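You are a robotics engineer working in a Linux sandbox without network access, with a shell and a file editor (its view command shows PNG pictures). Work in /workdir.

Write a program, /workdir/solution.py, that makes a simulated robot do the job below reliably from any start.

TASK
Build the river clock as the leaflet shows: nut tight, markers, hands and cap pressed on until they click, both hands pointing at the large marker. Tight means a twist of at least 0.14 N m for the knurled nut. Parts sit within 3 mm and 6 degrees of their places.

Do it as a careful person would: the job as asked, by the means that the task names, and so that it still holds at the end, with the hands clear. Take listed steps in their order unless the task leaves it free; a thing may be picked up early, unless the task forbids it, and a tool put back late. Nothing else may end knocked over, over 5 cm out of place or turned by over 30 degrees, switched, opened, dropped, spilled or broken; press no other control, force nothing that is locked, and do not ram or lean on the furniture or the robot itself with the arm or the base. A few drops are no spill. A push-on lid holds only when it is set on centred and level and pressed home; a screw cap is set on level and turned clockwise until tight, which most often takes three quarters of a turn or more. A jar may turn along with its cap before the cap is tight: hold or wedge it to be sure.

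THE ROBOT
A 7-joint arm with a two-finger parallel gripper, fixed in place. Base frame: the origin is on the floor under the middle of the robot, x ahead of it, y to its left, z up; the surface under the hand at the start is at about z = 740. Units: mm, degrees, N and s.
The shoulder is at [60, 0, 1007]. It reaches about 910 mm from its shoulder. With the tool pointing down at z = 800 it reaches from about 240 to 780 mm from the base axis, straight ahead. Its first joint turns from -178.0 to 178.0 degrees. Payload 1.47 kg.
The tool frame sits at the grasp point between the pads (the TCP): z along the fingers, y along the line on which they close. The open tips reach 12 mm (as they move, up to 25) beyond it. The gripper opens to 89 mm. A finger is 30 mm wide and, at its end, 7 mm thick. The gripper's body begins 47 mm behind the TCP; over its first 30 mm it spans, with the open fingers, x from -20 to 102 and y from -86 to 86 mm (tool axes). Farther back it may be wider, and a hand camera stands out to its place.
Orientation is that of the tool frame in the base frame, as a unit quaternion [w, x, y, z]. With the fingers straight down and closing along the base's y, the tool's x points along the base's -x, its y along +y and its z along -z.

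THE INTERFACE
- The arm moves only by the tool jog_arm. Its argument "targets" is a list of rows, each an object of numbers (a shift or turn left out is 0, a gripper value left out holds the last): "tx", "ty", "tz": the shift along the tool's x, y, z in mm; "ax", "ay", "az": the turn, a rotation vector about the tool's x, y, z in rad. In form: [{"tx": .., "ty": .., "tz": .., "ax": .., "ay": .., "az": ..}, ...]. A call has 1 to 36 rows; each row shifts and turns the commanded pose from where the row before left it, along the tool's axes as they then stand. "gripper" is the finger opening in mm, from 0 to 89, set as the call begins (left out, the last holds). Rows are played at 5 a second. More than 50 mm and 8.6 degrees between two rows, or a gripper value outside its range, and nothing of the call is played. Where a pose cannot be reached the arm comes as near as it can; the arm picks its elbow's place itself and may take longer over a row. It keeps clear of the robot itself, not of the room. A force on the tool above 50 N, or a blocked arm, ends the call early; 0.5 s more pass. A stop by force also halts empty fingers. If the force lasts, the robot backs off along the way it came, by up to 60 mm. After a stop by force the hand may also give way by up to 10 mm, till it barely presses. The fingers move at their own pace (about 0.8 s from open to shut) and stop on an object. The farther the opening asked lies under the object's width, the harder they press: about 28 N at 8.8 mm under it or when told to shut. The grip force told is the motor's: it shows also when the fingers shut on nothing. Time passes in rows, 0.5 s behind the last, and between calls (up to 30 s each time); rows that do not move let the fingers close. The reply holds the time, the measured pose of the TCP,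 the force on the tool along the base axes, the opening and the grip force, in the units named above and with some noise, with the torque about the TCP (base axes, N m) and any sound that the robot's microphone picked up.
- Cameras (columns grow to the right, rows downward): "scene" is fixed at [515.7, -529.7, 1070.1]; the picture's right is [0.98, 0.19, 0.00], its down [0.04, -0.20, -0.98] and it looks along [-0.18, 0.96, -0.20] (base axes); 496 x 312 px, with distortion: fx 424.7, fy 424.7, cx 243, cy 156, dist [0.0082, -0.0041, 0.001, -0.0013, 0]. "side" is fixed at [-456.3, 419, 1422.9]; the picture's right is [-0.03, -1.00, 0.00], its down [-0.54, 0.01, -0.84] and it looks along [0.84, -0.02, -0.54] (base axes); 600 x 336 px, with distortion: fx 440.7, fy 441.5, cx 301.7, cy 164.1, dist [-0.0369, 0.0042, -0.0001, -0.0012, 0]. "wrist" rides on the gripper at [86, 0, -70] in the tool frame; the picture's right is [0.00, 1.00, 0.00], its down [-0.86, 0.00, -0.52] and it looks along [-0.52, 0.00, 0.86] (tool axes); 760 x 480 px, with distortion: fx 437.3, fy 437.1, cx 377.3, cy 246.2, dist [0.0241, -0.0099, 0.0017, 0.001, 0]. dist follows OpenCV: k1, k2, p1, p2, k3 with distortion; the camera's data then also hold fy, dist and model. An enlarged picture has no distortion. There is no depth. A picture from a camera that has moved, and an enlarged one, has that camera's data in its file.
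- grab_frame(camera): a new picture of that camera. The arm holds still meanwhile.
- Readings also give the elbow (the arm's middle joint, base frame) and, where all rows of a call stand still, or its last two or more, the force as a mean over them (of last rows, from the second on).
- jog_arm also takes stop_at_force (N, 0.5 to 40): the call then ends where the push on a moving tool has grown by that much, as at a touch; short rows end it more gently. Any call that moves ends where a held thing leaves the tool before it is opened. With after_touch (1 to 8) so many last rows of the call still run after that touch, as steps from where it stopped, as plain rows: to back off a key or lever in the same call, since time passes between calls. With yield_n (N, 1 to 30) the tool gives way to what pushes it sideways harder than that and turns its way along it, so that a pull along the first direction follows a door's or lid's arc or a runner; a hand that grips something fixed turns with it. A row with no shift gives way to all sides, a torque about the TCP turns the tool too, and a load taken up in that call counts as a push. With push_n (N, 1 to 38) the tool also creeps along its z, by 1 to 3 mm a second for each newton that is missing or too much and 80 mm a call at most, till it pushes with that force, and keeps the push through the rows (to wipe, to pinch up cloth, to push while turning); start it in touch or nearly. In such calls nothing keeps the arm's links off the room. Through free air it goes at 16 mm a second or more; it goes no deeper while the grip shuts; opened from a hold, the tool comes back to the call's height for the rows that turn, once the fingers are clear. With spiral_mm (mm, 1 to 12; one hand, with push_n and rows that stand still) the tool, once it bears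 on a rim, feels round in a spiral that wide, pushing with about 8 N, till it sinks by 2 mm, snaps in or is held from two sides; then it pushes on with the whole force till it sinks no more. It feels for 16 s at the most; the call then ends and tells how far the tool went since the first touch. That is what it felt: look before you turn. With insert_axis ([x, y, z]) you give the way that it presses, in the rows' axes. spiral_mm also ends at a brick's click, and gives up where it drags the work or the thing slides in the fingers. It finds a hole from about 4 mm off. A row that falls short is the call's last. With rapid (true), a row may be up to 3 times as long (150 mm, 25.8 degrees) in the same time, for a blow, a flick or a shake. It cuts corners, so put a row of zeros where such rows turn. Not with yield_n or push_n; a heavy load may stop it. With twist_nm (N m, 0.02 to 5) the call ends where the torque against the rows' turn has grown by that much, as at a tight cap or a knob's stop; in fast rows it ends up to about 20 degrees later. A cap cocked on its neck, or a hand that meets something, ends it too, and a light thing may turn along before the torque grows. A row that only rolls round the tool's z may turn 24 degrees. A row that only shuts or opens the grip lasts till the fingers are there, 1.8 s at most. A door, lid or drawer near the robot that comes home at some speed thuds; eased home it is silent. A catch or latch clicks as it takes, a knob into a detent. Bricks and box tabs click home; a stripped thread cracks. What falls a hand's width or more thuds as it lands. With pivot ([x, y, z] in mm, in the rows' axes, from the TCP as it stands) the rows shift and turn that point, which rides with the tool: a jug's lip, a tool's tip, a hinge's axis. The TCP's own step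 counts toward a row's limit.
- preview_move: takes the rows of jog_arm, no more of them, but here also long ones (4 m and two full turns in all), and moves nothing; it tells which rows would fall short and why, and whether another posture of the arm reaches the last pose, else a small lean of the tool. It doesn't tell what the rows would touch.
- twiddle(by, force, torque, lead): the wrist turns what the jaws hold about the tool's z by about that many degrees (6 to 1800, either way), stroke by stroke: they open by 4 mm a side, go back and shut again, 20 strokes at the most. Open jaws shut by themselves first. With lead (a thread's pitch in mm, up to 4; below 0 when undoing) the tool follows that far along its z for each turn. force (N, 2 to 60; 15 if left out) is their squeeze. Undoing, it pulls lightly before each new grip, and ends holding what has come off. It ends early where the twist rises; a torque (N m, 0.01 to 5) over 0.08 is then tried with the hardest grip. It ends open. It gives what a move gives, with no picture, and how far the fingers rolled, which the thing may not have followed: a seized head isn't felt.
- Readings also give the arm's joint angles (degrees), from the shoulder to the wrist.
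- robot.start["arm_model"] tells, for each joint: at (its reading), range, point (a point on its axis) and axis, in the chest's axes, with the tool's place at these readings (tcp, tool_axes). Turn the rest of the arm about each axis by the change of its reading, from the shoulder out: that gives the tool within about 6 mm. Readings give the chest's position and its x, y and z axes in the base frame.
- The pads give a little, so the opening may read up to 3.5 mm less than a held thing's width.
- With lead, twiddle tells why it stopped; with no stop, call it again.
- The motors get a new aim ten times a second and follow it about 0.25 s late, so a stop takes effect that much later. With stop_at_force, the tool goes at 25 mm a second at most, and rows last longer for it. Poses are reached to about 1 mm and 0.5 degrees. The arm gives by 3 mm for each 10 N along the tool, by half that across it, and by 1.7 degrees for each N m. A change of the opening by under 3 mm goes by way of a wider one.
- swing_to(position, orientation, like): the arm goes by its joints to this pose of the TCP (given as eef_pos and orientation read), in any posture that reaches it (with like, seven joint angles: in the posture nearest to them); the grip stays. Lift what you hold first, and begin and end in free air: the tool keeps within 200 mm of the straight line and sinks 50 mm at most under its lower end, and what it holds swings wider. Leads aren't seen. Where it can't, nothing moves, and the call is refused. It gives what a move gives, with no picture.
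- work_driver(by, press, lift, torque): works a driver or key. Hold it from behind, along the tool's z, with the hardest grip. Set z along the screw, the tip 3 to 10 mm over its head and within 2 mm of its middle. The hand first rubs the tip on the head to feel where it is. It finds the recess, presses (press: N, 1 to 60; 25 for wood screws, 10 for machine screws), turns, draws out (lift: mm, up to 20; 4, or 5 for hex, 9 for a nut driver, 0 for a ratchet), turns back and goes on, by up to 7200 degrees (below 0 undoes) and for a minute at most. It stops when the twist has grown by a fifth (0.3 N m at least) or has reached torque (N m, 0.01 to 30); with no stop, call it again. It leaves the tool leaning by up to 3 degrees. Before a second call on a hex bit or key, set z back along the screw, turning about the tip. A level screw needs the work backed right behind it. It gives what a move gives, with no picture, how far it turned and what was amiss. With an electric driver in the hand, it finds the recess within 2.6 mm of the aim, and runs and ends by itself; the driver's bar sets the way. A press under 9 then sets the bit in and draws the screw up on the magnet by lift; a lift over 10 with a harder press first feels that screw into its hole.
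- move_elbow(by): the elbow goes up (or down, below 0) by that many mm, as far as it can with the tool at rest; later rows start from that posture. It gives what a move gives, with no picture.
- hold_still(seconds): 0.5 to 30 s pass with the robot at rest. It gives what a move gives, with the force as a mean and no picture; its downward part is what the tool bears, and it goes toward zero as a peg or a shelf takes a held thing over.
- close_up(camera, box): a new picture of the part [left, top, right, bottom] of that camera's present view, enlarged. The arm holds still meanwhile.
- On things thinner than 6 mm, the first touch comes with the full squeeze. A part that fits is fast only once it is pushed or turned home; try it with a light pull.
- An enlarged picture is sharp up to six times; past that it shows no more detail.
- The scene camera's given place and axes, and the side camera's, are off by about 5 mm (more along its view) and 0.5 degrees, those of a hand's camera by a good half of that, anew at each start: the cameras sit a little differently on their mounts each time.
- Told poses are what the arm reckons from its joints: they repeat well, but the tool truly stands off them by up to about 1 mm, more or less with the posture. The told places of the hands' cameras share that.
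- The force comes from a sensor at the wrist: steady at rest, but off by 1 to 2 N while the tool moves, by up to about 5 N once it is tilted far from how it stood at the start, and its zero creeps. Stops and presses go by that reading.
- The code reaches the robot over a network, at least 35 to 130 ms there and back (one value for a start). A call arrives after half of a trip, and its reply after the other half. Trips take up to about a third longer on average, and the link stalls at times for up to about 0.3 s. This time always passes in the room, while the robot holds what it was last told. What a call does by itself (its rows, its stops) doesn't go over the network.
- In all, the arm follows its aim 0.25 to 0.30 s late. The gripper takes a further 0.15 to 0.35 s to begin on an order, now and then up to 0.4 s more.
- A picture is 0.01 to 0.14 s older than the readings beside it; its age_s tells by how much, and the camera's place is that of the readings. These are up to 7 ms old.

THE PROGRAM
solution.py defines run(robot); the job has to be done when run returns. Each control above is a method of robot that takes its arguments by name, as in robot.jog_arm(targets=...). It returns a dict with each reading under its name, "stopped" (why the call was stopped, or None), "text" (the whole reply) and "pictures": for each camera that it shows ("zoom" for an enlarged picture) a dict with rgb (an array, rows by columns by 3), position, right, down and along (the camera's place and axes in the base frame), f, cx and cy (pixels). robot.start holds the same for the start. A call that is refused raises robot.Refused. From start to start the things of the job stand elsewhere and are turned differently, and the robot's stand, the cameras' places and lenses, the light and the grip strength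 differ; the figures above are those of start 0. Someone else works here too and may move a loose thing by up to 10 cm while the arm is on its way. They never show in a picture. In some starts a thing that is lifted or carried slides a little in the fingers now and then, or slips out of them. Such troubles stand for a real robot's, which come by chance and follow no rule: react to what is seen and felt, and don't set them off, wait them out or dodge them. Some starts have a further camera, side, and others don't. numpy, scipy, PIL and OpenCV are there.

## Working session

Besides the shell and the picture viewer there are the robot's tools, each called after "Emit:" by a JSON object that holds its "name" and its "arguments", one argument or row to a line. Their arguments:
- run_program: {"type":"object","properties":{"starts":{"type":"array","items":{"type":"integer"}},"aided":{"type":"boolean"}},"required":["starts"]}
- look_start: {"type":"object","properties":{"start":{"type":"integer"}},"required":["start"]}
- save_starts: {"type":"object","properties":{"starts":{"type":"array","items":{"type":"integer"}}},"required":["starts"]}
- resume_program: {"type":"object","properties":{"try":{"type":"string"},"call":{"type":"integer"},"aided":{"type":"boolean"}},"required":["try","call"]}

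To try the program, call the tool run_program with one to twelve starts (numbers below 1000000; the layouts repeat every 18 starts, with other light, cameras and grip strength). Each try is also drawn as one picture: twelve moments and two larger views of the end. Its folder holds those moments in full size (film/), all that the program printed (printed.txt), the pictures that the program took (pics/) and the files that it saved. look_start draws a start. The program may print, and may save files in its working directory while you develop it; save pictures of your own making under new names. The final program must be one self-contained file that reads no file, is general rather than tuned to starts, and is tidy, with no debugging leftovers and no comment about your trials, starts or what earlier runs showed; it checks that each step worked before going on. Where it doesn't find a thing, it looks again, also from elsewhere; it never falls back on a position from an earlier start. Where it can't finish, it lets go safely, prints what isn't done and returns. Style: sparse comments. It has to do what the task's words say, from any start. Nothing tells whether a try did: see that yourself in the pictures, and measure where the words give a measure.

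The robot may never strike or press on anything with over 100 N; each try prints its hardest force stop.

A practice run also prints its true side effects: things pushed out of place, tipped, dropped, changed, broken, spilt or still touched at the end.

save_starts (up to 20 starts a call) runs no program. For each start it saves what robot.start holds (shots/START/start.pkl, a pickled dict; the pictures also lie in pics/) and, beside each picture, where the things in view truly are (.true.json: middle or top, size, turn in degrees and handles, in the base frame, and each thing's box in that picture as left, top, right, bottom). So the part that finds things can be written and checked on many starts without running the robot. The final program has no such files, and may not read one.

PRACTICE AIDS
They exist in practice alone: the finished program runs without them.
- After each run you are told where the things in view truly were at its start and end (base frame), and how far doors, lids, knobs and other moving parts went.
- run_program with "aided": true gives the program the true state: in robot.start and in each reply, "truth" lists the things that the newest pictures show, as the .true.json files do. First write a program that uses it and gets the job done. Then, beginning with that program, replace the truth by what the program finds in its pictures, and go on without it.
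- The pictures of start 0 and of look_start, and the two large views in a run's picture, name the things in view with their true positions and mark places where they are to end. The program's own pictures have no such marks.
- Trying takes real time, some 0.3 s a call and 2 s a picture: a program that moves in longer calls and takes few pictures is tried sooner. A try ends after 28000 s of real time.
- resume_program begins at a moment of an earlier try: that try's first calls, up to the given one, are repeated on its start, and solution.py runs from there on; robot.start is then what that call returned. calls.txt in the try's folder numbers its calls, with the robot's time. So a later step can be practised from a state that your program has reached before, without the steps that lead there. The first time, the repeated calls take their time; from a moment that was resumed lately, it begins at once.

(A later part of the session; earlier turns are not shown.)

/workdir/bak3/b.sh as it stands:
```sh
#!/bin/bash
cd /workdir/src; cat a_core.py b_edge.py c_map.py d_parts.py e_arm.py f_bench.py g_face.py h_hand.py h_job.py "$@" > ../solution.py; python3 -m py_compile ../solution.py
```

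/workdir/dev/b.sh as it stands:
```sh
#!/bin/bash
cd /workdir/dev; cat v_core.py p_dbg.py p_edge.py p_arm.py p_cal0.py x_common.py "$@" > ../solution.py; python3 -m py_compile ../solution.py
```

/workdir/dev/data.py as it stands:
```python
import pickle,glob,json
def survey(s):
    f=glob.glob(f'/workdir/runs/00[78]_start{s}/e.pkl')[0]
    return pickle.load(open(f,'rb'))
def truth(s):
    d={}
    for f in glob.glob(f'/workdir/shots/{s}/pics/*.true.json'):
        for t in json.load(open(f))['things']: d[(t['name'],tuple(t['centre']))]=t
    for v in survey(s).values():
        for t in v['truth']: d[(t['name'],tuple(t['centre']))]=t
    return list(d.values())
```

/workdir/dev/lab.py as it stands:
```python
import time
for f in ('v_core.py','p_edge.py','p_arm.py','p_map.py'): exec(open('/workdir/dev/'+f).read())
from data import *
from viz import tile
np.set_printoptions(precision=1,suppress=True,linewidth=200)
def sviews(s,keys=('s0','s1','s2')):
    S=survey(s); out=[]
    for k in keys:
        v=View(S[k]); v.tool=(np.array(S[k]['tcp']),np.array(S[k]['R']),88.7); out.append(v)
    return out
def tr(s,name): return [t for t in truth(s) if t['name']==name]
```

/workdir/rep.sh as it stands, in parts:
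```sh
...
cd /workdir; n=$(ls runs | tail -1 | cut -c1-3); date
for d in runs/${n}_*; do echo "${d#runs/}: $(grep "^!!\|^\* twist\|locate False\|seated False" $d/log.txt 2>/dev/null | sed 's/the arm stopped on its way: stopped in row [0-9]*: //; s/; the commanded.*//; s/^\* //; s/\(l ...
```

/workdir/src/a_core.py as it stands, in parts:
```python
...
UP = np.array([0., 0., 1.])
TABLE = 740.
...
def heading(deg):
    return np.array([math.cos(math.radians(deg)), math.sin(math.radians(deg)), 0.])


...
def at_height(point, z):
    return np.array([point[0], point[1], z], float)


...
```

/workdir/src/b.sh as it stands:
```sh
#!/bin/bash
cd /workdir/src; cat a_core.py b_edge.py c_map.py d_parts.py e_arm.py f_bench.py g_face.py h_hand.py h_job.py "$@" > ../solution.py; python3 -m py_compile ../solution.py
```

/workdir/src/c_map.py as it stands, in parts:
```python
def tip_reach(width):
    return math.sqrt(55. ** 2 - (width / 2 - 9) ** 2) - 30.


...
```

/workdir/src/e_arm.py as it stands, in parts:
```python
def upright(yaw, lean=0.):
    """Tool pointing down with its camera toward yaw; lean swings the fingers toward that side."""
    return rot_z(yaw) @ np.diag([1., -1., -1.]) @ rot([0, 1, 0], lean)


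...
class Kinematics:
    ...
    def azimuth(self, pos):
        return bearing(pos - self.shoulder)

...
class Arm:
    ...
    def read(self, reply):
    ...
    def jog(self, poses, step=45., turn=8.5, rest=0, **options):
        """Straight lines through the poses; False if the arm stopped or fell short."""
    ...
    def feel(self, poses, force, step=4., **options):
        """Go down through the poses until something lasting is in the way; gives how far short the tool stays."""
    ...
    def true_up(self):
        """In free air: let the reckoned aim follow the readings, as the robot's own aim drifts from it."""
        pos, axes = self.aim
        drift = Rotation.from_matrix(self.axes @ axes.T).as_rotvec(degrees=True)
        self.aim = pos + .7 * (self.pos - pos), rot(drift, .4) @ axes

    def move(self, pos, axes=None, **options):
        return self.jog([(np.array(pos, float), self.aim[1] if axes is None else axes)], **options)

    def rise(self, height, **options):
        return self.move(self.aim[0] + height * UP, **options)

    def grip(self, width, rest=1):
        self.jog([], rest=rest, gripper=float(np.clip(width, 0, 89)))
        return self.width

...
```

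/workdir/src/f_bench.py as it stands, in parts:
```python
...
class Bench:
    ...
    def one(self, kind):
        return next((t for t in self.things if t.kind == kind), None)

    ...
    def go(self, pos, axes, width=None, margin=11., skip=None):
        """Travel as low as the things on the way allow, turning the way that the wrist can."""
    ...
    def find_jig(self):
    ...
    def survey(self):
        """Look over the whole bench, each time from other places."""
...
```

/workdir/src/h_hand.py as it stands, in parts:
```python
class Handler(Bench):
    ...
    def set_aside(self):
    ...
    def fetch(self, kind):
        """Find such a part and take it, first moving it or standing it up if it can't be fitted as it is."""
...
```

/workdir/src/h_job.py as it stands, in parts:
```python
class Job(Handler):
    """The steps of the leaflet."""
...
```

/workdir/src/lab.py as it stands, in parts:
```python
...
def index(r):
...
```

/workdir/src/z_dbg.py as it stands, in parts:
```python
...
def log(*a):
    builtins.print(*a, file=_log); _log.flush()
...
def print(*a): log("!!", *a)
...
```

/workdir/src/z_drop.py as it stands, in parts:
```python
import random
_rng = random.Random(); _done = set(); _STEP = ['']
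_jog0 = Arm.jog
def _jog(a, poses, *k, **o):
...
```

View /workdir/m1.png

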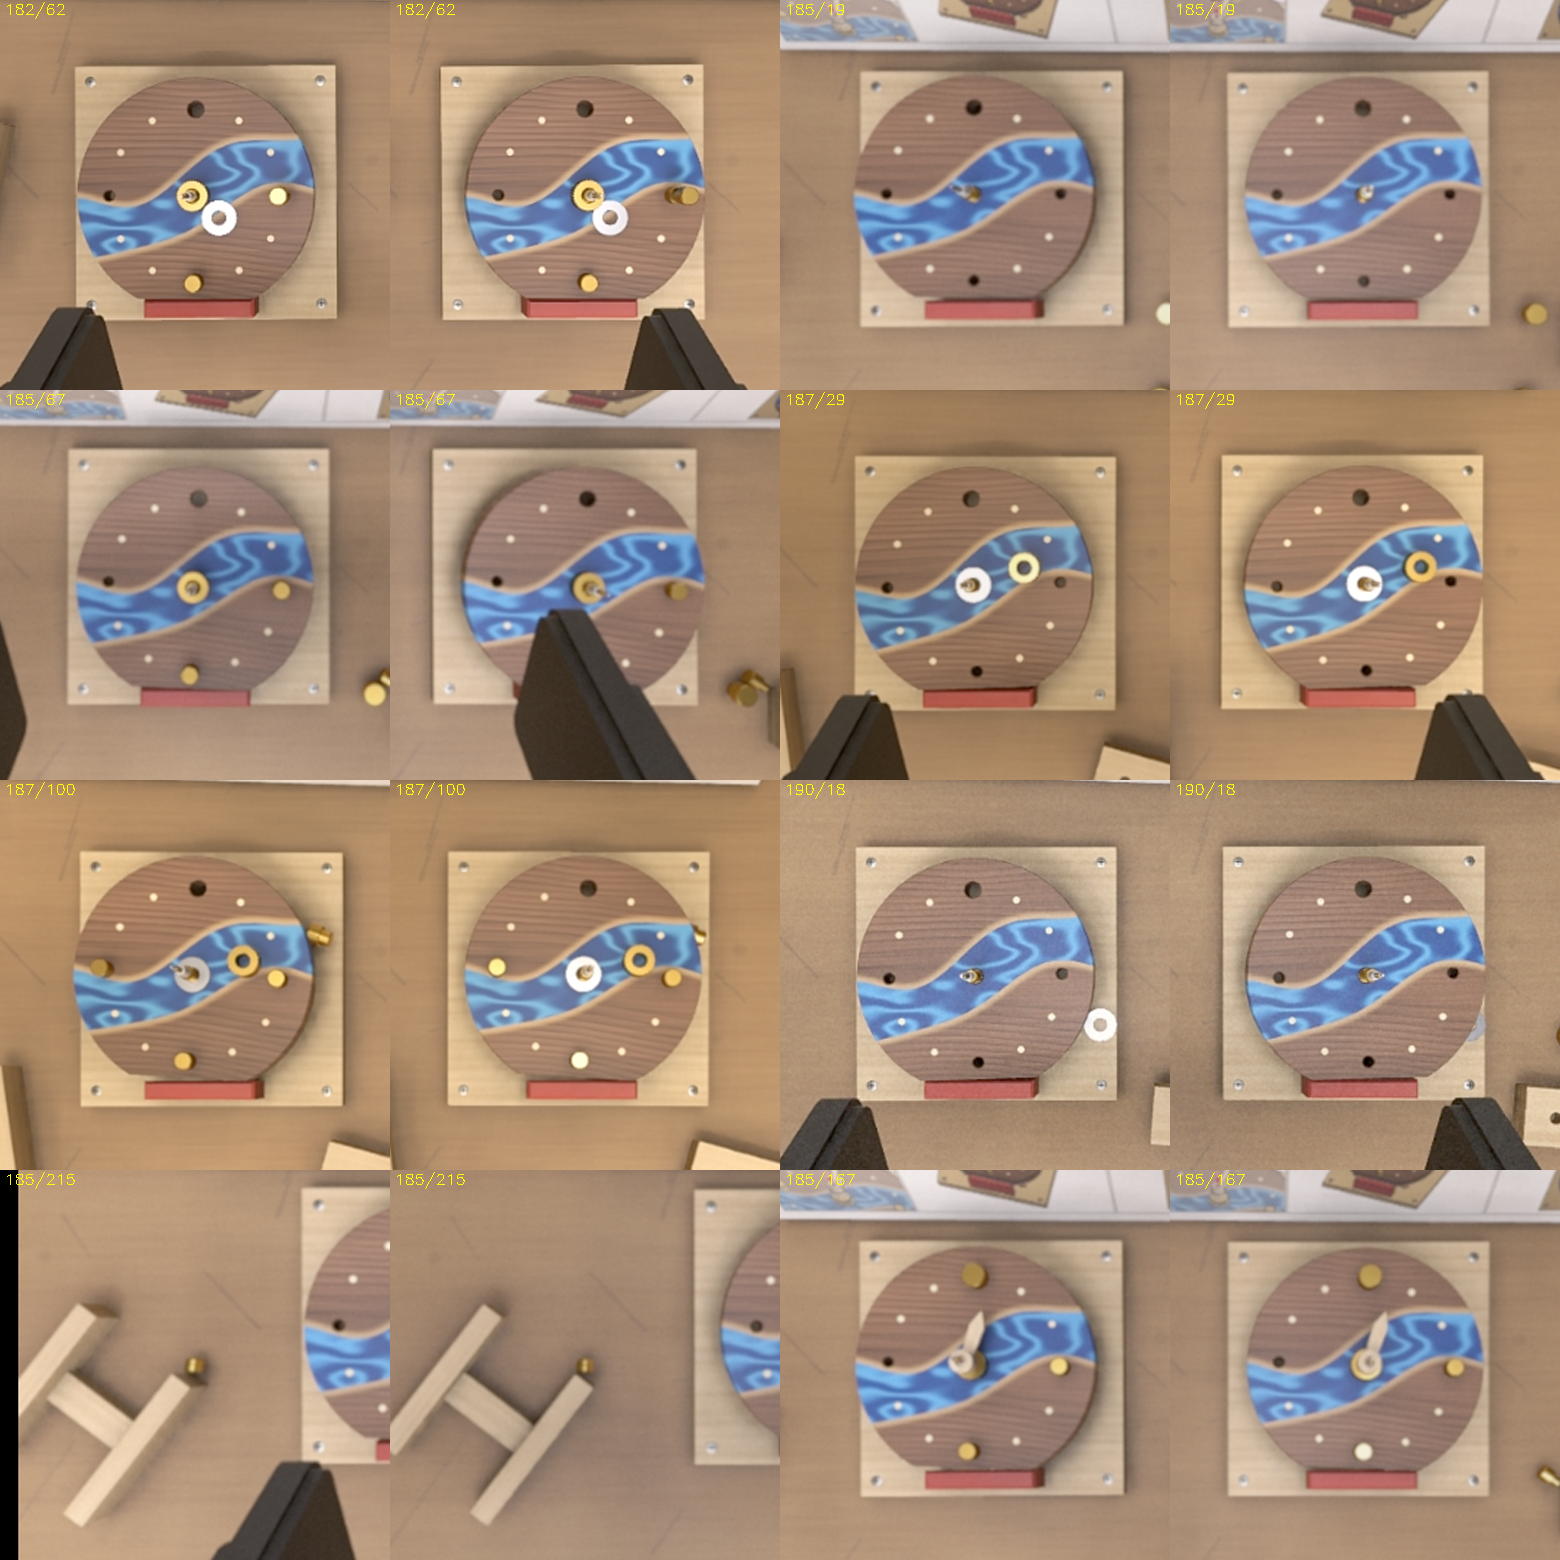

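```bash
cd /workdir/src; cat > t33.py <<'E'
from lab import *
I=index('052_start182')
for i in (0,34,39,50,60,62,65,70,110,122,147):
    print(i,[(t['centre'],t['tilt']) for t in I[i]['truth'] if t['name']=='small hour marker'])
for i,k in enumerate(I[36:64],36):
    print(i,k['name'],[(t['centre'],t['tilt']) for t in k['truth'] or [] if t['name']=='small hour marker'])
E
python3 t33.py; awk '/DROPPED marker at 3/,/STEP OK marker at 3/' ../runs/052_start182/log.txt | grep -v "^ #\|^    " | cut -c1-150
```

```text
0 [([566.0, 204.0, 748.0], 0), ([685.0, 28.0, 748.0], 0), ([757.0, 151.0, 748.0], 0)]
34 [([528.0, 268.0, 788.0], 22), ([685.0, 28.0, 748.0], 0), ([757.0, 151.0, 748.0], 0)]
39 [([528.0, 268.0, 788.0], 22), ([685.0, 28.0, 748.0], 0), ([757.0, 151.0, 748.0], 0)]
50 [([528.0, 270.0, 785.0], 0), ([528.0, 270.0, 802.0], 0), ([496.0, 161.0, 746.0], 90)]
60 [([528.0, 271.0, 785.0], 0), ([528.0, 270.0, 802.0], 0), ([441.0, 271.0, 785.0], 0)]
62 [([528.0, 271.0, 785.0], 0), ([528.0, 270.0, 802.0], 0), ([441.0, 271.0, 785.0], 0)]
65 [([528.0, 271.0, 785.0], 0), ([528.0, 270.0, 802.0], 0), ([441.0, 271.0, 785.0], 0)]
70 [([528.0, 271.0, 785.0], 0), ([528.0, 270.0, 802.0], 0), ([441.0, 271.0, 785.0], 0)]
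110 [([528.0, 271.0, 785.0], 0), ([528.0, 270.0, 802.0], 0), ([441.0, 271.0, 785.0], 0)]
122 [([529.0, 271.0, 785.0], 0), ([529.0, 270.0, 802.0], 0), ([441.0, 271.0, 785.0], 0)]
147 [([528.0, 271.0, 785.0], 0), ([515.0, 292.0, 792.0], 180), ([441.0, 271.0, 785.0], 0)]
36 survey [([528.0, 268.0, 788.0], 22), ([685.0, 28.0, 748.0], 0), ([757.0, 151.0, 748.0], 0)]
37 locate large marker [([528.0, 268.0, 788.0], 22), ([685.0, 28.0, 748.0], 0), ([757.0, 151.0, 748.0], 0)]
38 locate stud [([528.0, 268.0, 788.0], 22), ([685.0, 28.0, 748.0], 0), ([757.0, 151.0, 748.0], 0)]
39 survey [([528.0, 268.0, 788.0], 22), ([685.0, 28.0, 748.0], 0), ([757.0, 151.0, 748.0], 0)]
40 locate small marker [([528.0, 268.0, 788.0], 22), ([685.0, 28.0, 748.0], 0), ([757.0, 151.0, 748.0], 0)]
41 locate cap [([528.0, 268.0, 788.0], 22), ([685.0, 28.0, 748.0], 0), ([757.0, 151.0, 748.0], 0)]
42 locate small marker [([528.0, 268.0, 788.0], 22), ([685.0, 28.0, 748.0], 0), ([757.0, 151.0, 748.0], 0)]
43 hold small marker [([528.0, 268.0, 788.0], 22), ([685.0, 28.0, 749.0], 0), ([757.0, 151.0, 748.0], 0)]
44 hold small marker [([528.0, 270.0, 786.0], 0), ([528.0, 270.0, 804.0], 1), ([757.0, 151.0, 748.0], 0)]
45 is_seated [([528.0, 270.0, 785.0], 0), ([528.0, 270.0, 802.0], 0), ([757.0, 151.0, 748.0], 0)]
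46 locate small marker [([528.0, 270.0, 785.0], 0), ([528.0, 270.0, 802.0], 0), ([757.0, 151.0, 748.0], 0)]
47 hold small marker [([528.0, 270.0, 785.0], 0), ([528.0, 270.0, 802.0], 0), ([757.0, 151.0, 749.0], 0)]
48 locate small marker [([528.0, 270.0, 785.0], 0), ([528.0, 270.0, 802.0], 0), ([614.0, 161.0, 748.0], 0)]
49 hold small marker [([528.0, 270.0, 785.0], 0), ([528.0, 270.0, 802.0], 0), ([614.0, 161.0, 749.0], 0)]
50 survey [([528.0, 270.0, 785.0], 0), ([528.0, 270.0, 802.0], 0), ([496.0, 161.0, 746.0], 90)]
51 locate small marker [([528.0, 270.0, 785.0], 0), ([528.0, 270.0, 802.0], 0), ([496.0, 161.0, 746.0], 90)]
52 hold small marker [([528.0, 270.0, 785.0], 0), ([528.0, 270.0, 802.0], 0), ([498.0, 161.0, 746.0], 90)]
53 locate small marker [([528.0, 270.0, 785.0], 0), ([528.0, 270.0, 802.0], 0), ([566.0, 170.0, 746.0], 90)]
54 hold small marker [([528.0, 270.0, 785.0], 0), ([528.0, 270.0, 802.0], 0), ([566.0, 169.0, 746.0], 90)]
55 locate small marker [([528.0, 270.0, 785.0], 0), ([528.0, 270.0, 802.0], 0), ([485.0, 248.0, 792.0], 0)]
56 hold small marker [([528.0, 270.0, 785.0], 0), ([528.0, 270.0, 802.0], 0), ([485.0, 248.0, 792.0], 0)]
57 hold small marker [([528.0, 270.0, 785.0], 0), ([528.0, 270.0, 802.0], 0), ([441.0, 271.0, 803.0], 0)]
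58 is_seated [([528.0, 271.0, 785.0], 0), ([528.0, 270.0, 802.0], 0), ([441.0, 271.0, 785.0], 0)]
59 locate stud [([528.0, 271.0, 785.0], 0), ([528.0, 270.0, 802.0], 0), ([441.0, 271.0, 785.0], 0)]
60 survey [([528.0, 271.0, 785.0], 0), ([528.0, 270.0, 802.0], 0), ([441.0, 271.0, 785.0], 0)]
61 locate stud [([528.0, 271.0, 785.0], 0), ([528.0, 270.0, 802.0], 0), ([441.0, 271.0, 785.0], 0)]
62 survey [([528.0, 271.0, 785.0], 0), ([528.0, 270.0, 802.0], 0), ([441.0, 271.0, 785.0], 0)]
63 locate small marker [([528.0, 271.0, 785.0], 0), ([528.0, 270.0, 802.0], 0), ([441.0, 271.0, 785.0], 0)]
* DROPPED marker at 3 6 8
!! marker at 3: dropped
parts 4.0s
* tilted small hour marker [528.0, 268.0, 788.0] 22 [778.0, 799.0]
* face True 485.67,314.76,770.01 -45.86 [8] TRUE-est -0.6,0.4,-0.0 yaw -46.0 tilt 0
* locate False stud 530.9,265.3,784.1 0.0 axis 0.0,0.0,1.0 
parts 5.4s
* tilted small hour marker [528.0, 268.0, 788.0] 22 [778.0, 799.0]
* locate True large marker 508.2,58.2,740.1 0.0 axis 0.0,0.0,1.0 TRUE-est -1.2,-0.2,-0.1 yaw 108.0 tilt 0
* locate False stud 614.9,29.3,757.0 0.0 axis 0.0,0.0,1.0 
parts 5.2s
* tilted small hour marker [528.0, 268.0, 788.0] 22 [778.0, 799.0]
* locate False small marker 485.4,315.6,783.6 45.0 axis 0.0,0.0,1.0 TRUE-est 42.6,-47.6,-5.6 yaw -167.0 tilt 22
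* locate True cap 655.6,84.8,740.5 0.0 axis 0.0,0.0,1.0 TRUE-est -0.6,0.2,-0.5 yaw -156.0 tilt 0
* locate True small marker 685.7,27.4,740.4 0.0 axis 0.0,0.0,1.0 TRUE-est -0.7,0.6,-0.4 yaw 19.0 tilt 0
* hold small marker 0.4,0.0,35.0 slide,turn 0.5,0.0 TRUE-est -0.6,0.6,-0.4 yaw 19.0 tilt 0
* took small marker 685.7,27.4,775.0 yaw 62 lean 0 w 12/25
* hold small marker 0.4,0.0,35.0 slide,turn -0.0,0.0 TRUE-est -0.8,-0.3,0.5 yaw 1.0 tilt 1
* lowered 16.6 snap
* seated True small marker -0.4,-0.0,-1.2 yaw-90 -108.4 face -45.9 0.63 TRUE-est -0.8,-0.3,-0.7 yaw -171.0 tilt 0
* STEP OK marker at 3
```

```bash
cd /workdir/src; awk '/DROPPED washer/,/STEP FAILED washer/' ../runs/052_start182/log.txt | grep -v "^    \|go<\|close_up\|look<" | sed 's/ j [-0-9,]*//' | cut -c1-190 | head -24; echo; awk '/DROPPED cap/,/STEP FAILED cap/' ../runs/052_start187/log.txt | grep -v "^    \|go<\|close_up\|look<" | sed 's/ j [-0-9,]*//' | cut -c1-190 | head -16; echo;  awk '/DROPPED hour/,/STEP FAILED hour/' ../runs/052_start190/log.txt | grep -v "^    \|^ #" | cut -c1-150 | head -36;  echo; awk '/DROPPED hour/,/STEP FAILED hour/' ../runs/052_start185/log.txt | grep -v "^    \|^ #\|^parts\|tilted small" | cut -c1-150 | head -8
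```

```text
* DROPPED washer 20 24
 #107 188 _jog<grip 485.8,315.4,851.7 y44.8,0.0 d 0.0,0.0,0.1 F 0.0,0.1,0.3 T -0.03,0.00,-0.01 w 0.0 22
!! washer: dropped
 #108 189 _jog<grip 485.8,315.4,851.6 y44.8,0.0 d 0.0,0.0,-0.1 F 0.1,0.2,0.3 T -0.04,0.03,-0.01 w 0.0 22
 #109 190 _jog<grip 485.8,315.4,851.7 y44.8,0.0 d 0.0,0.0,0.0 F 0.1,0.2,0.3 T -0.02,0.02,-0.02 w 9.9 0
 #110 192 _jog<get_free 485.8,315.2,892.5 y44.8,0.1 d 0.0,-0.2,0.8 F 0.5,0.4,0.3 T -0.05,0.08,-0.02 w 9.9 0
 #111 196 _jog<go 721.6,127.4,1136.7 y45.1,31.1 d 0.1,1.0,0.3 F 1.0,1.2,-0.0 T -0.14,0.09,-0.02 w 89.0 0
 #113 198 _jog<go 544.9,302.6,1137.1 y45.1,31.1 d 0.2,-0.6,0.7 F 0.5,1.5,-0.3 T -0.13,0.10,-0.01 w 89.0 0
 #115 201 _jog<go 360.7,487.0,1136.6 y45.2,31.0 d -0.2,-0.0,0.2 F 0.6,1.4,-0.1 T -0.14,0.12,-0.01 w 89.0 0
parts 5.6s
 #117 211 _jog<go 484.8,315.3,872.8 y115.1,0.1 d -1.1,0.1,-0.8 F 0.5,0.2,-0.2 T -0.03,0.00,-0.01 w 49.6 0
 #119 214 _jog<go 485.4,316.0,873.6 y44.8,0.3 d 0.1,0.8,0.0 F 0.3,0.3,0.1 T -0.04,0.02,-0.01 w 49.6 0
* shaft 485.72,315.92,751.62 0.81 TRUE-est -1.7,0.1,0.4 yaw -135.0 tilt 0
* washer on False 0.27
 #121 216 _jog<go 490.2,292.9,856.9 y16.9,0.1 d -0.3,-0.2,0.1 F 0.0,0.4,0.0 T -0.06,0.01,0.00 w 39.7 0
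 #123 220 _jog<go 489.1,254.9,846.1 y86.8,31.8 d 0.3,0.1,0.5 F 0.7,1.5,0.2 T -0.16,0.12,0.08 w 39.7 0
* locate True washer 489.7,291.4,783.1 0.0 axis 0.0,0.0,1.0 TRUE-est -0.7,0.6,0.9 yaw 139.0 tilt 0
 #125 223 _jog<go 488.2,284.0,816.2 y78.9,45.0 d -0.2,-0.5,-0.1 F 1.1,1.6,0.5 T -0.19,0.13,0.12 w 38.1 0
 #126 225 _jog<feel 488.5,283.9,811.5 y78.9,45.0 d 0.1,-0.6,4.0 F 0.8,1.6,0.8 T -0.20,0.12,0.09 w 38.1 0 stopped in row 5: TOUCH
 #127 226 _jog<feel 488.6,284.1,811.5 y78.8,44.9 d 0.2,-0.4,4.0 F 0.9,1.5,0.9 T -0.21,0.12,0.09 w 38.1 0 stopped in row 2: TOUCH
 #128 227 _jog<grip 489.0,283.6,813.9 y79.4,44.9 d 0.4,-0.5,2.4 F 0.8,1.3,2.0 T -0.22,0.16,0.11 w 17.9 0 stopped in row 1: the held thing left the tool; the commanded pose is now the measure
!! washer: the fingers missed the washer
 #129 228 _jog<grip 489.0,283.6,813.8 y79.3,45.0 d 0.0,0.0,-0.1 F 1.1,1.7,0.7 T -0.20,0.14,0.11 w 28.2 0
 #130 230 _jog<get_free 488.2,283.4,853.5 y79.4,44.9 d -0.8,-0.2,-0.4 F 1.1,1.6,0.1 T -0.16,0.12,0.11 w 28.2 0

* DROPPED cap 14 16
 #1041 2079 _jog<grip 484.2,315.1,858.0 y45.0,0.0 d 0.0,0.0,0.0 F -0.7,-0.1,-1.1 T 0.01,-0.14,0.01 w 0.0 23
!! cap: dropped
 #1042 2080 _jog<grip 484.2,315.1,858.0 y45.0,0.0 d 0.0,0.0,0.0 F -0.7,-0.1,-1.1 T 0.00,-0.13,0.00 w 0.0 23
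 #1043 2081 _jog<grip 484.2,315.1,858.0 y45.0,0.0 d 0.0,0.0,0.0 F -0.7,-0.1,-1.1 T 0.02,-0.13,0.00 w 10.0 0
 #1044 2083 _jog<get_free 484.6,315.3,899.0 y45.0,0.1 d 0.4,0.2,1.0 F -0.8,0.0,-1.0 T -0.01,-0.14,0.01 w 10.0 0
 #1045 2086 _jog<go 722.4,-70.6,1136.3 y45.4,31.1 d 1.3,1.1,-0.2 F -0.4,-0.4,-1.0 T 0.11,-0.17,-0.01 w 88.8 0
 #1047 2089 _jog<go 543.7,104.9,1136.6 y45.4,31.1 d -0.1,0.3,0.1 F -0.8,-0.1,-1.4 T 0.11,-0.14,0.01 w 88.8 0
 #1049 2091 _jog<go 359.6,287.0,1135.8 y45.2,31.0 d 0.2,-0.9,-0.7 F -0.8,-0.0,-1.2 T 0.09,-0.15,0.00 w 88.8 0
parts 1.3s
* tilted large hour marker [568.0, 279.0, 760.0] 90 [749.0, 772.0]
 #1051 2097 _jog<go 483.8,315.7,874.0 y-24.8,-0.1 d 0.3,0.3,0.0 F -0.5,0.3,-1.2 T 0.00,-0.13,0.02 w 49.6 0
 #1052 2099 _jog<change_posture 413.0,244.2,1001.1 y-25.0,0.1 d -0.2,-0.5,1.1 F -0.8,-0.1,-1.0 T -0.01,-0.13,0.00 w 49.6 0
 #1053 2101 swing<change_posture 412.9,244.5,999.7 y-24.8,-0.2 d -0.3,-0.2,-0.3 F -1.2,0.0,-0.8 T 0.00,-0.19,0.02 w 49.6 0
 #1054 2103 _jog<change_posture 484.2,315.2,874.1 y-25.0,0.2 d 0.7,-0.2,0.1 F -1.1,-0.2,-1.1 T 0.02,-0.18,0.00 w 49.6 0
 #1056 2106 _jog<go 483.9,314.6,874.6 y45.3,-0.0 d -0.0,0.2,0.6 F -0.7,0.1,-0.9 T -0.02,-0.13,-0.01 w 49.6 0

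* DROPPED hour hand 14 15
!! hour hand: dropped
parts 3.8s
* face True 519.16,349.77,770.99 -45.09 [8] TRUE-est -0.0,0.3,-1.0 yaw -45.0 tilt 0
* shaft 519.60,350.57,751.45 0.63 TRUE-est 0.4,-0.6,0.5 yaw -45.0 tilt 0
* locate False hour hand 532.1,370.6,784.8 -139.4 axis 0.0,0.0,1.0 TRUE-est -12.0,-20.3,13.2 yaw -32.0 tilt 0
parts 3.2s
* locate False hour hand 519.6,350.6,783.5 45.1 axis 0.0,0.0,1.0 TRUE-est 0.4,-0.3,14.5 yaw -32.0 tilt 0
parts 3.3s
* locate False hour hand 534.7,371.9,785.0 -128.6 axis 0.0,0.0,1.0 TRUE-est -14.7,-21.6,13.0 yaw -32.0 tilt 0
parts 2.6s
parts 3.2s
parts 3.0s
!! hour hand: no hour hand could be found and taken
parts 3.0s
* face True 519.09,350.06,770.90 -45.10 [8] TRUE-est 0.0,0.1,-0.9 yaw -45.0 tilt 0
* shaft 519.67,350.28,751.45 0.66 TRUE-est 0.3,-0.3,0.5 yaw -45.0 tilt 0
* locate False hour hand 531.4,371.2,785.0 -137.7 axis 0.0,0.0,1.0 TRUE-est -11.4,-21.0,13.0 yaw -32.0 tilt 0
parts 2.9s
* locate False hour hand 519.7,350.3,783.5 45.1 axis 0.0,0.0,1.0 TRUE-est 0.4,0.0,14.5 yaw -32.0 tilt 0
parts 5.9s
* locate True hour hand 537.9,354.1,784.4 -49.2 axis 0.0,0.0,1.0 TRUE-est -17.8,-3.8,13.6 yaw -32.0 tilt 0
!! hour hand: the fingers missed the hour hand
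parts 3.7s
* face True 518.61,349.32,770.72 -44.61 [8] TRUE-est 0.5,-0.2,-0.7 yaw -45.0 tilt 0
* shaft 518.85,349.67,751.45 0.62 TRUE-est 0.1,0.3,0.5 yaw -45.0 tilt 0
* locate False hour hand 518.9,349.7,783.5 45.1 axis 0.0,0.0,1.0 TRUE-est 0.8,-0.1,14.5 yaw -73.0 tilt 0
parts 3.5s
* locate False hour hand 540.7,358.6,784.7 -155.1 axis 0.0,0.0,1.0 TRUE-est -21.1,-9.0,13.3 yaw -73.0 tilt 0
parts 6.3s
* locate False hour hand 542.1,356.6,784.7 -171.6 axis 0.0,0.0,1.0 TRUE-est -22.4,-7.0,13.3 yaw -73.0 tilt 0
parts 3.4s
* locate True hour hand 489.4,269.1,759.5 143.6 axis 0.0,-0.0,-1.0 TRUE-est 30.2,80.5,38.5 yaw -73.0 tilt 0
!! hour hand: the hour hand cannot be taken where it is
* STEP FAILED hour hand 4 attempts at the hour hand failed

* DROPPED hour hand 15 17
!! hour hand: dropped
* tilted washer [433.0, 385.0, 753.0] 180 [752.0, 754.0]
* tilted knurled nut [378.0, 421.0, 788.0] 180 [784.0, 793.0]
* face True 378.71,420.89,770.17 -47.31 [8] TRUE-est 0.3,-0.6,-0.2 yaw -47.0 tilt 0
* shaft 378.60,420.69,751.70 0.57 TRUE-est -0.6,0.3,0.3 yaw -136.0 tilt 0
* locate False hour hand 378.6,420.7,783.7 45.0 axis 0.0,0.0,1.0 TRUE-est -1.1,-0.3,14.3 yaw -64.0 tilt 0
* tilted washer [433.0, 385.0, 753.0] 180 [752.0, 754.0]
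```

```bash
cd /workdir/runs; for f in 04[3-9]*/log.txt 05*/log.txt; do grep -v "^    " $f | awk -v f=$f '/locate True washer/{l=$0; n=0; buf=""} l{n++; if ($0 ~ /,4[45]\.[0-9] d/ && $0 !~ /get_free|<go/) {buf=buf "\n" $0; k++}; if ($0 ~ /took|^!!/) {if (buf!="") print f, l buf "\n" $0; l=""}}'; done | sed 's/ j [-0-9,]*//; s/stopped in row//; s/; the commanded.*//; s/_jog<//; s/ T [-0-9.,]*//' | cut -c1-130 | head -90
```

```text
043_start11/log.txt * locate True washer 511.4,208.1,739.4 0.0 axis 0.0,0.0,1.0 TRUE-est -0.4,-0.1,0.6 yaw -136.0 tilt 0
 #132 239 feel 505.3,203.9,768.5 y32.2,44.9 d -0.2,-0.5,4.9 F 0.3,1.1,-1.9 w 37.5 0  5: TOUCH
 #133 240 feel 505.3,204.1,768.5 y32.3,45.1 d -0.2,-0.3,4.9 F -0.1,1.1,-1.6 w 37.5 0  3: TOUCH
 #134 242 grip 505.9,204.3,770.3 y32.3,45.2 d 0.6,0.2,1.8 F 0.2,1.2,-0.1 w 17.7 0
!! washer: the fingers missed the washer
043_start11/log.txt * locate True washer 509.3,212.4,739.3 0.0 axis 0.0,0.0,1.0 TRUE-est -0.3,-0.4,0.7 yaw -135.0 tilt 0
 #153 278 feel 503.0,209.3,768.2 y25.3,45.0 d 0.0,-0.1,4.6 F 0.4,0.6,-1.1 w 38.1 0  5: TOUCH
 #154 280 feel 502.8,209.6,768.2 y25.3,45.0 d -0.2,0.2,4.6 F 0.2,0.6,-1.3 w 38.1 0  3: TOUCH
 #155 282 grip 502.9,210.0,769.0 y25.3,45.1 d 0.1,0.4,0.8 F 0.0,1.3,-0.1 w 23.2 11
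 #157 283 take 502.4,209.7,781.8 y25.4,45.0 d -0.4,0.1,-0.4 F 0.2,1.2,-2.1 w 22.9 10
* took washer 503.0,209.4,767.5 yaw 25 lean 45 w 24/38
052_start182/log.txt * locate True washer 489.7,291.4,783.1 0.0 axis 0.0,0.0,1.0 TRUE-est -0.7,0.6,0.9 yaw 139.0 tilt 0
 #126 225 feel 488.5,283.9,811.5 y78.9,45.0 d 0.1,-0.6,4.0 F 0.8,1.6,0.8 w 38.1 0  5: TOUCH
 #127 226 feel 488.6,284.1,811.5 y78.8,44.9 d 0.2,-0.4,4.0 F 0.9,1.5,0.9 w 38.1 0  2: TOUCH
 #128 227 grip 489.0,283.6,813.9 y79.4,44.9 d 0.4,-0.5,2.4 F 0.8,1.3,2.0 w 17.9 0  1: the held thing left the tool
!! washer: the fingers missed the washer
052_start182/log.txt * locate True washer 489.5,291.4,784.0 11.1 axis 0.0,0.0,1.0 TRUE-est -0.5,0.6,0.0 yaw 139.0 tilt 0
 #162 302 feel 488.3,285.1,811.7 y79.1,45.1 d 0.1,0.6,4.2 F 1.1,1.7,0.7 w 38.1 0  5: TOUCH
 #163 303 feel 488.4,285.0,811.7 y79.1,45.1 d 0.2,0.5,4.2 F 1.3,1.5,0.6 w 38.1 0  3: TOUCH
 #164 305 grip 487.9,284.8,813.6 y79.3,45.3 d -0.5,-0.2,1.9 F 0.1,1.0,3.1 w 18.9 4
!! washer: the fingers missed the washer
052_start187/log.txt * locate True washer 511.1,143.6,738.8 0.0 axis 0.0,0.0,1.0 TRUE-est -0.1,0.4,1.2 yaw -144.0 tilt 0
 #144 266 feel 505.1,140.7,767.6 y17.7,45.0 d 0.6,-0.8,4.0 F 0.1,-0.9,0.5 w 38.4 0  4: TOUCH
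 #145 267 feel 505.0,141.2,767.6 y17.7,45.0 d 0.5,-0.3,4.0 F 0.1,-0.6,0.0 w 38.4 0  2: TOUCH
 #146 269 grip 505.2,140.9,768.4 y17.7,45.1 d 0.2,-0.3,0.8 F 0.4,-1.0,1.3 w 22.8 14
 #148 270 take 505.2,140.8,781.2 y17.7,45.0 d 0.2,-0.4,-0.4 F 0.4,-0.3,-0.5 w 23.2 14
* took washer 504.5,141.5,767.0 yaw 18 lean 45 w 24/38
052_start190/log.txt * locate True washer 578.8,200.6,740.2 79.1 axis 0.0,0.0,1.0 TRUE-est 1.2,0.4,-0.2 yaw -171.0 tilt 180
 #147 269 feel 573.2,196.5,768.3 y36.4,44.8 d 0.0,-0.0,4.7 F -0.1,-3.1,0.0 w 38.0 0  5: TOUCH
 #148 270 feel 573.1,196.5,768.3 y36.1,44.8 d -0.1,-0.0,4.7 F 0.0,-3.4,0.1 w 38.0 0  2: TOUCH
 #149 271 grip 573.2,196.7,768.9 y36.0,44.9 d 0.1,0.2,0.6 F -0.1,-2.7,0.5 w 23.1 12
 #151 272 take 572.4,196.3,781.8 y35.9,44.6 d -0.7,-0.2,-0.5 F 0.3,-3.0,-0.5 w 23.1 11
* took washer 573.2,196.5,768.4 yaw 36 lean 45 w 24/38
```

```bash
cd /workdir/src; cat > z_wash.py <<'E'
def run(robot):
    job = Job(robot); arm = job.arm
    job.find_jig(); job.survey(); job.fetch('washer'); job.set_aside()
    def where():
        t = [t for t in arm.robot.grab_frame(camera='wrist')['truth'] if t['name'] == 'washer']
        return (np.array(t[0]['centre'], float), t[0]['tilt']) if t else (None, 0)
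    home = job.one('washer').pos.copy(); yaw = arm.kin.azimuth(home)
    job.go(home + 90 * UP, upright(yaw), width=40)
    for lean, preload, goal in TRIALS * 2:
        p, _ = where()
        if p is None: break
        axes = upright(yaw, lean); off = -15 if lean else 0
        pos = at_height(p, TABLE) - axes @ [off, 0, tip_reach(25)]
        arm.move(pos + 12 * UP, axes, gripper=34., rest=2); arm.true_up()
        arm.feel([(pos - 4 * UP, axes)], 2.5, step=2); z0 = arm.pos[2]
        arm.move(at_height(arm.aim[0], z0 - .33 * preload), rest=2); f0 = arm.push; z1 = arm.pos[2]
        w0 = arm.grip(goal, rest=2); g = arm.reply['grip_force']; z2 = arm.pos[2]; f1 = arm.push
        arm.rise(30, step=10)
        arm.jog([(arm.aim[0] + d * heading(yaw + 90), axes) for d in (40, -40, 0)], step=25, rest=1)
        q, tilt = where()
        log('*T lean', lean, 'pre', preload, 'goal', goal, 'touch %.1f push %.1f dz %.1f | w %.1f g %.0f dz %.1f push %.1f | w %.1f' % (z0 - pos[2], f0, z1 - z0, w0, g, z2 - z0, f1, arm.width), 'washer', None if q is None else q[2], tilt)
        if q is not None and q[2] > 750:
            arm.move(pos + 6 * UP, axes); arm.feel([(pos - 4 * UP, axes)], 2.5, step=2)
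        arm.grip(36); arm.rise(40)
TRIALS = [(45, 0, 18), (45, 0, 21), (45, 8, 18), (45, 8, 21), (45, 16, 18), (45, 16, 21), (25, 10, 21), (25, 16, 19), (10, 16, 21), (0, 16, 21), (0, 25, 20), (45, 16, 0)]
E
./b.sh z_dbg.py z_wash.py
```

```text
(no output)
```

Emit:
{"name": "run_program", "arguments": {
  "starts": [3,11],
  "aided": true
}}

```text
start 3: the program ran to its end; ended at 430 s after 332 calls; force stops 1, the hardest at 50 N; side effects: none; picture: runs/055_start3/film.png
truly, at the start (base frame, mm): clock movement middle [739.0, 33.0, 774.0], turned -40.0 degrees; clock face middle [340.0, 561.0, 771.0], turned -6.0 degrees; washer middle [651.0, 70.0, 767.0], turned -135.0 degrees; large hour marker middle [483.0, 191.0, 748.0], turned 19.0 degrees; small hour marker middle [459.0, 162.0, 748.0], turned 14.0 degrees; small hour marker middle [552.0, 237.0, 748.0], turned -169.0 degrees; small hour marker middle [481.0, 130.0, 748.0], turned 25.0 degrees; knurled nut middle [609.0, 271.0, 744.0], turned 175.0 degrees; hour hand middle [651.0, 155.0, 744.0], turned 9.0 degrees; minute hand middle [714.0, 231.0, 744.0], turned 5.0 degrees; center cap middle [674.0, 288.0, 745.0], turned 116.0 degrees; drilled block middle [594.0, 127.0, 753.0], turned -45.0 degrees
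truly, at the end (base frame, mm): clock movement middle [739.0, 33.0, 774.0], turned -40.0 degrees; clock face middle [340.0, 561.0, 771.0], turned -6.0 degrees; washer middle [551.0, 98.0, 741.0], turned -152.0 degrees; large hour marker middle [483.0, 191.0, 748.0], turned 19.0 degrees; small hour marker middle [459.0, 162.0, 748.0], turned 14.0 degrees; small hour marker middle [552.0, 237.0, 748.0], turned -169.0 degrees; small hour marker middle [481.0, 130.0, 748.0], turned 25.0 degrees; knurled nut middle [609.0, 271.0, 744.0], turned 175.0 degrees; hour hand middle [651.0, 155.0, 744.0], turned 9.0 degrees; minute hand middle [714.0, 231.0, 744.0], turned 5.0 degrees; center cap middle [674.0, 288.0, 745.0], turned 116.0 degrees; drilled block middle [600.0, 138.0, 753.0], turned -49.0 degrees

start 11: the program ran to its end; ended at 428 s after 312 calls; force stops 0; side effects: none; picture: runs/055_start11/film.png
truly, at the start (base frame, mm): clock movement middle [643.0, 101.0, 774.0], turned 128.0 degrees; clock face middle [278.0, 497.0, 771.0], turned -27.0 degrees; washer middle [600.0, 44.0, 767.0], turned -136.0 degrees; large hour marker middle [447.0, 82.0, 748.0], turned -163.0 degrees; small hour marker middle [455.0, 198.0, 748.0], turned 98.0 degrees; small hour marker middle [585.0, -10.0, 748.0], turned -163.0 degrees; small hour marker middle [517.0, 41.0, 748.0], turned 18.0 degrees; knurled nut middle [555.0, 241.0, 744.0], turned -118.0 degrees; hour hand middle [628.0, 253.0, 744.0], turned 24.0 degrees; minute hand middle [759.0, 242.0, 744.0], turned -52.0 degrees; center cap middle [542.0, 302.0, 745.0], turned 145.0 degrees; drilled block middle [543.0, 102.0, 753.0], turned -46.0 degrees
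truly, at the end (base frame, mm): clock movement middle [643.0, 101.0, 774.0], turned 128.0 degrees; clock face middle [278.0, 497.0, 771.0], turned -27.0 degrees; washer middle [567.0, 213.0, 741.0], turned -138.0 degrees; large hour marker middle [447.0, 82.0, 748.0], turned -163.0 degrees; small hour marker middle [455.0, 198.0, 748.0], turned 98.0 degrees; small hour marker middle [585.0, -10.0, 748.0], turned -163.0 degrees; small hour marker middle [517.0, 41.0, 748.0], turned 18.0 degrees; knurled nut middle [569.0, 251.0, 744.0], turned -121.0 degrees; hour hand middle [628.0, 253.0, 744.0], turned 24.0 degrees; minute hand middle [759.0, 242.0, 744.0], turned -52.0 degrees; center cap middle [542.0, 302.0, 745.0], turned 145.0 degrees; drilled block middle [543.0, 102.0, 753.0], turned -46.0 degrees; leaflet middle [547.0, 563.0, 873.0], turned -40.0 degrees; drying rest middle [276.0, 492.0, 752.0], turned -39.0 degrees
```

```bash
cd /workdir/runs; for d in 055*; do echo $d; grep "^\*T" $d/log.txt | sort -s -k3,3n -k5,5n -k7,7n; done
```

```text
055_start11
*T lean 0 pre 16 goal 21 touch 0.7 push 9.7 dz -0.1 | w 22.9 g 4 dz 0.3 push 10.2 | w 20.5 washer 741.0 0
*T lean 0 pre 16 goal 21 touch 9.3 push 8.5 dz -0.7 | w 20.5 g 0 dz -5.7 push 3.3 | w 20.5 washer 741.0 0
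*T lean 0 pre 25 goal 20 touch 0.5 push 13.8 dz -0.3 | w 22.9 g 7 dz 0.4 push 14.9 | w 19.5 washer 741.0 0
*T lean 0 pre 25 goal 20 touch 9.3 push 2.4 dz -8.2 | w 20.5 g 1 dz -7.0 push 1.8 | w 20.1 washer 741.0 0
*T lean 10 pre 16 goal 21 touch 0.5 push 9.1 dz -0.1 | w 22.9 g 6 dz 0.5 push 10.0 | w 22.9 washer 765.0 0
*T lean 10 pre 16 goal 21 touch 8.1 push 8.3 dz -0.4 | w 20.8 g 0 dz -4.8 push 2.4 | w 20.8 washer 741.0 0
*T lean 25 pre 10 goal 21 touch 0.4 push 5.8 dz 0.0 | w 22.9 g 4 dz 0.5 push 6.5 | w 22.9 washer 767.0 0
*T lean 25 pre 10 goal 21 touch 8.0 push 4.5 dz -0.2 | w 21.1 g 0 dz -3.5 push 1.7 | w 21.1 washer 741.0 0
*T lean 25 pre 16 goal 19 touch 0.6 push 8.3 dz -0.2 | w 22.9 g 8 dz 0.2 push 9.4 | w 22.9 washer 765.0 0
*T lean 25 pre 16 goal 19 touch 6.4 push 8.1 dz -0.3 | w 19.2 g 0 dz -4.1 push 4.6 | w 18.9 washer 741.0 0
*T lean 45 pre 0 goal 18 touch 0.4 push -0.9 dz 0.0 | w 18.9 g 1 dz 1.3 push 0.6 | w 18.0 washer 741.0 0
*T lean 45 pre 0 goal 18 touch 9.4 push 0.5 dz 0.0 | w 18.0 g 0 dz -0.1 push 0.3 | w 18.0 washer 741.0 0
*T lean 45 pre 0 goal 21 touch 0.3 push 0.1 dz 0.0 | w 21.7 g 1 dz 1.5 push 1.7 | w 20.8 washer 741.0 0
*T lean 45 pre 0 goal 21 touch 9.3 push 0.3 dz 0.1 | w 20.8 g 0 dz 0.0 push 0.1 | w 20.8 washer 741.0 0
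*T lean 45 pre 8 goal 18 touch 0.4 push 5.7 dz 0.0 | w 16.4 g 1 dz 1.4 push 6.9 | w 18.0 washer 741.0 0
*T lean 45 pre 8 goal 18 touch 9.3 push 5.4 dz -0.2 | w 18.0 g 0 dz -2.0 push 4.4 | w 18.0 washer 741.0 0
*T lean 45 pre 8 goal 21 touch 0.2 push 5.2 dz -0.1 | w 23.2 g 3 dz 0.5 push 5.4 | w 21.1 washer 741.0 0
*T lean 45 pre 8 goal 21 touch 9.5 push 4.9 dz -0.2 | w 20.5 g 0 dz -2.8 push 2.6 | w 20.5 washer 741.0 0
*T lean 45 pre 16 goal 0 touch 0.3 push 7.6 dz -0.1 | w 22.9 g 22 dz 0.3 push 8.6 | w 0.0 washer 741.0 0
*T lean 45 pre 16 goal 0 touch 0.4 push 8.2 dz -0.2 | w 22.9 g 21 dz 0.4 push 8.7 | w 22.9 washer 765.0 0
*T lean 45 pre 16 goal 18 touch 0.6 push 9.1 dz -0.3 | w 22.9 g 10 dz 0.2 push 9.6 | w 17.1 washer 741.0 0
*T lean 45 pre 16 goal 18 touch 9.2 push 8.0 dz -0.3 | w 18.3 g 0 dz -5.2 push 3.2 | w 18.3 washer 741.0 0
*T lean 45 pre 16 goal 21 touch 0.4 push 9.0 dz -0.1 | w 23.2 g 5 dz 0.3 push 9.5 | w 23.2 washer 765.0 0
*T lean 45 pre 16 goal 21 touch 9.1 push 7.2 dz -0.4 | w 20.8 g 0 dz -5.2 push 1.7 | w 20.8 washer 741.0 0
055_start3
*T lean 0 pre 16 goal 21 touch 0.5 push 11.3 dz -0.2 | w 22.8 g 4 dz 0.4 push 12.1 | w 20.4 washer 741.0 0
*T lean 0 pre 16 goal 21 touch 0.5 push 10.7 dz -0.2 | w 14.0 g 2 dz 1.9 push 12.1 | w 21.2 washer 741.0 0
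*T lean 0 pre 25 goal 20 touch 0.6 push 14.3 dz -1.4 | w 22.8 g 7 dz 0.4 push 16.2 | w 19.2 washer 741.0 0
*T lean 0 pre 25 goal 20 touch 0.5 push 14.5 dz -3.0 | w 22.8 g 7 dz 0.5 push 17.6 | w 19.6 washer 741.0 0
*T lean 10 pre 16 goal 21 touch 0.3 push 10.9 dz -0.2 | w 22.8 g 6 dz 0.6 push 12.0 | w 22.8 washer 765.0 0
*T lean 10 pre 16 goal 21 touch 0.5 push 9.9 dz -0.2 | w 22.8 g 4 dz 0.4 push 10.3 | w 22.8 washer 765.0 0
*T lean 25 pre 10 goal 21 touch 0.7 push 6.7 dz 0.0 | w 22.8 g 4 dz 0.5 push 8.4 | w 20.0 washer 741.0 0
*T lean 25 pre 10 goal 21 touch 0.6 push 7.0 dz 0.0 | w 22.8 g 5 dz 0.4 push 8.7 | w 22.8 washer 767.0 0
*T lean 25 pre 16 goal 19 touch 0.7 push 11.2 dz -0.1 | w 22.8 g 10 dz 0.4 push 11.6 | w 17.9 washer 741.0 0
*T lean 25 pre 16 goal 19 touch 0.4 push 10.9 dz -0.1 | w 22.8 g 12 dz 0.6 push 12.5 | w 22.8 washer 765.0 0
*T lean 45 pre 0 goal 18 touch 0.4 push -0.5 dz 0.0 | w 17.9 g 1 dz 1.6 push 1.2 | w 17.6 washer 741.0 0
*T lean 45 pre 0 goal 18 touch 0.5 push 0.3 dz 0.0 | w 22.8 g 12 dz 0.5 push 0.8 | w 22.8 washer 771.0 0
*T lean 45 pre 0 goal 21 touch 0.5 push 0.9 dz 0.1 | w 21.2 g 1 dz 1.4 push 2.1 | w 20.8 washer 741.0 0
*T lean 45 pre 0 goal 21 touch 0.7 push 0.5 dz 0.0 | w 22.8 g 4 dz 0.3 push 1.2 | w 22.8 washer 770.0 0
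*T lean 45 pre 8 goal 18 touch 0.6 push 6.0 dz -0.1 | w 16.0 g 0 dz 1.7 push 6.6 | w 17.9 washer 741.0 0
*T lean 45 pre 8 goal 18 touch 0.5 push 6.0 dz -0.1 | w 22.8 g 15 dz 0.2 push 6.3 | w 22.8 washer 768.0 0
*T lean 45 pre 8 goal 21 touch 0.4 push 5.8 dz -0.2 | w 23.7 g 6 dz 0.3 push 5.9 | w 21.2 washer 741.0 0
*T lean 45 pre 8 goal 21 touch 0.7 push 5.9 dz 0.0 | w 23.1 g 8 dz 0.3 push 5.4 | w 22.8 washer 768.0 0
*T lean 45 pre 16 goal 0 touch 0.5 push 9.9 dz -0.2 | w 22.8 g 26 dz 0.3 push 10.6 | w 22.8 washer 765.0 0
*T lean 45 pre 16 goal 0 touch 0.6 push 9.0 dz -0.2 | w 22.8 g 26 dz 0.3 push 10.2 | w 22.8 washer 765.0 0
*T lean 45 pre 16 goal 18 touch 0.6 push 9.2 dz -0.1 | w 23.1 g 12 dz 0.4 push 11.1 | w 16.8 washer 741.0 0
*T lean 45 pre 16 goal 18 touch 0.9 push 9.4 dz -0.3 | w 22.8 g 15 dz 0.1 push 10.5 | w 22.8 washer 766.0 1
*T lean 45 pre 16 goal 21 touch 0.4 push 10.4 dz 0.0 | w 23.1 g 5 dz 0.3 push 11.1 | w 20.4 washer 741.0 0
*T lean 45 pre 16 goal 21 touch 0.6 push 9.5 dz -0.1 | w 23.1 g 7 dz 0.0 push 10.6 | w 22.8 washer 765.0 0
```

```bash
cd /workdir/src; python3 - <<'E'
s=open('z_wash.py').read()
s=s.replace("for lean, preload, goal in TRIALS * 2:","for lean, off, preload, goal in TRIALS * 2:").replace("; off = -15 if lean else 0","")
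s=s.replace("axes = upright(yaw, lean)","axes = upright(yaw + random.uniform(-25, 25), lean)")
s=s.replace("arm.jog([(arm.aim[0] + d * heading(yaw + 90), axes) for d in (40, -40, 0)], step=25, rest=1)","arm.jog([(arm.aim[0] + d * UP, axes) for d in (25, 0)], step=25, rest=1)")
s=s.replace("log('*T lean', lean,","log('*T lean', lean, 'off', off,")
s=s.replace("arm.move(pos + 6 * UP, axes); arm.feel([(pos - 4 * UP, axes)], 2.5, step=2)","pos = pos + at_height(home - p, 0); arm.move(pos + 6 * UP, axes); arm.feel([(pos - 4 * UP, axes)], 2.5, step=2)")
s=s[:s.index('TRIALS = ')]+"import random\nTRIALS = [(l, o, p, g) for l in (6, 12, 20) for o in (-15, -11) for p, g in ((0, 20), (12, 20), (12, 0))]\n"
open('z_wash.py','w').write(s)
E
./b.sh z_dbg.py z_wash.py
```

```text
(no output)
```

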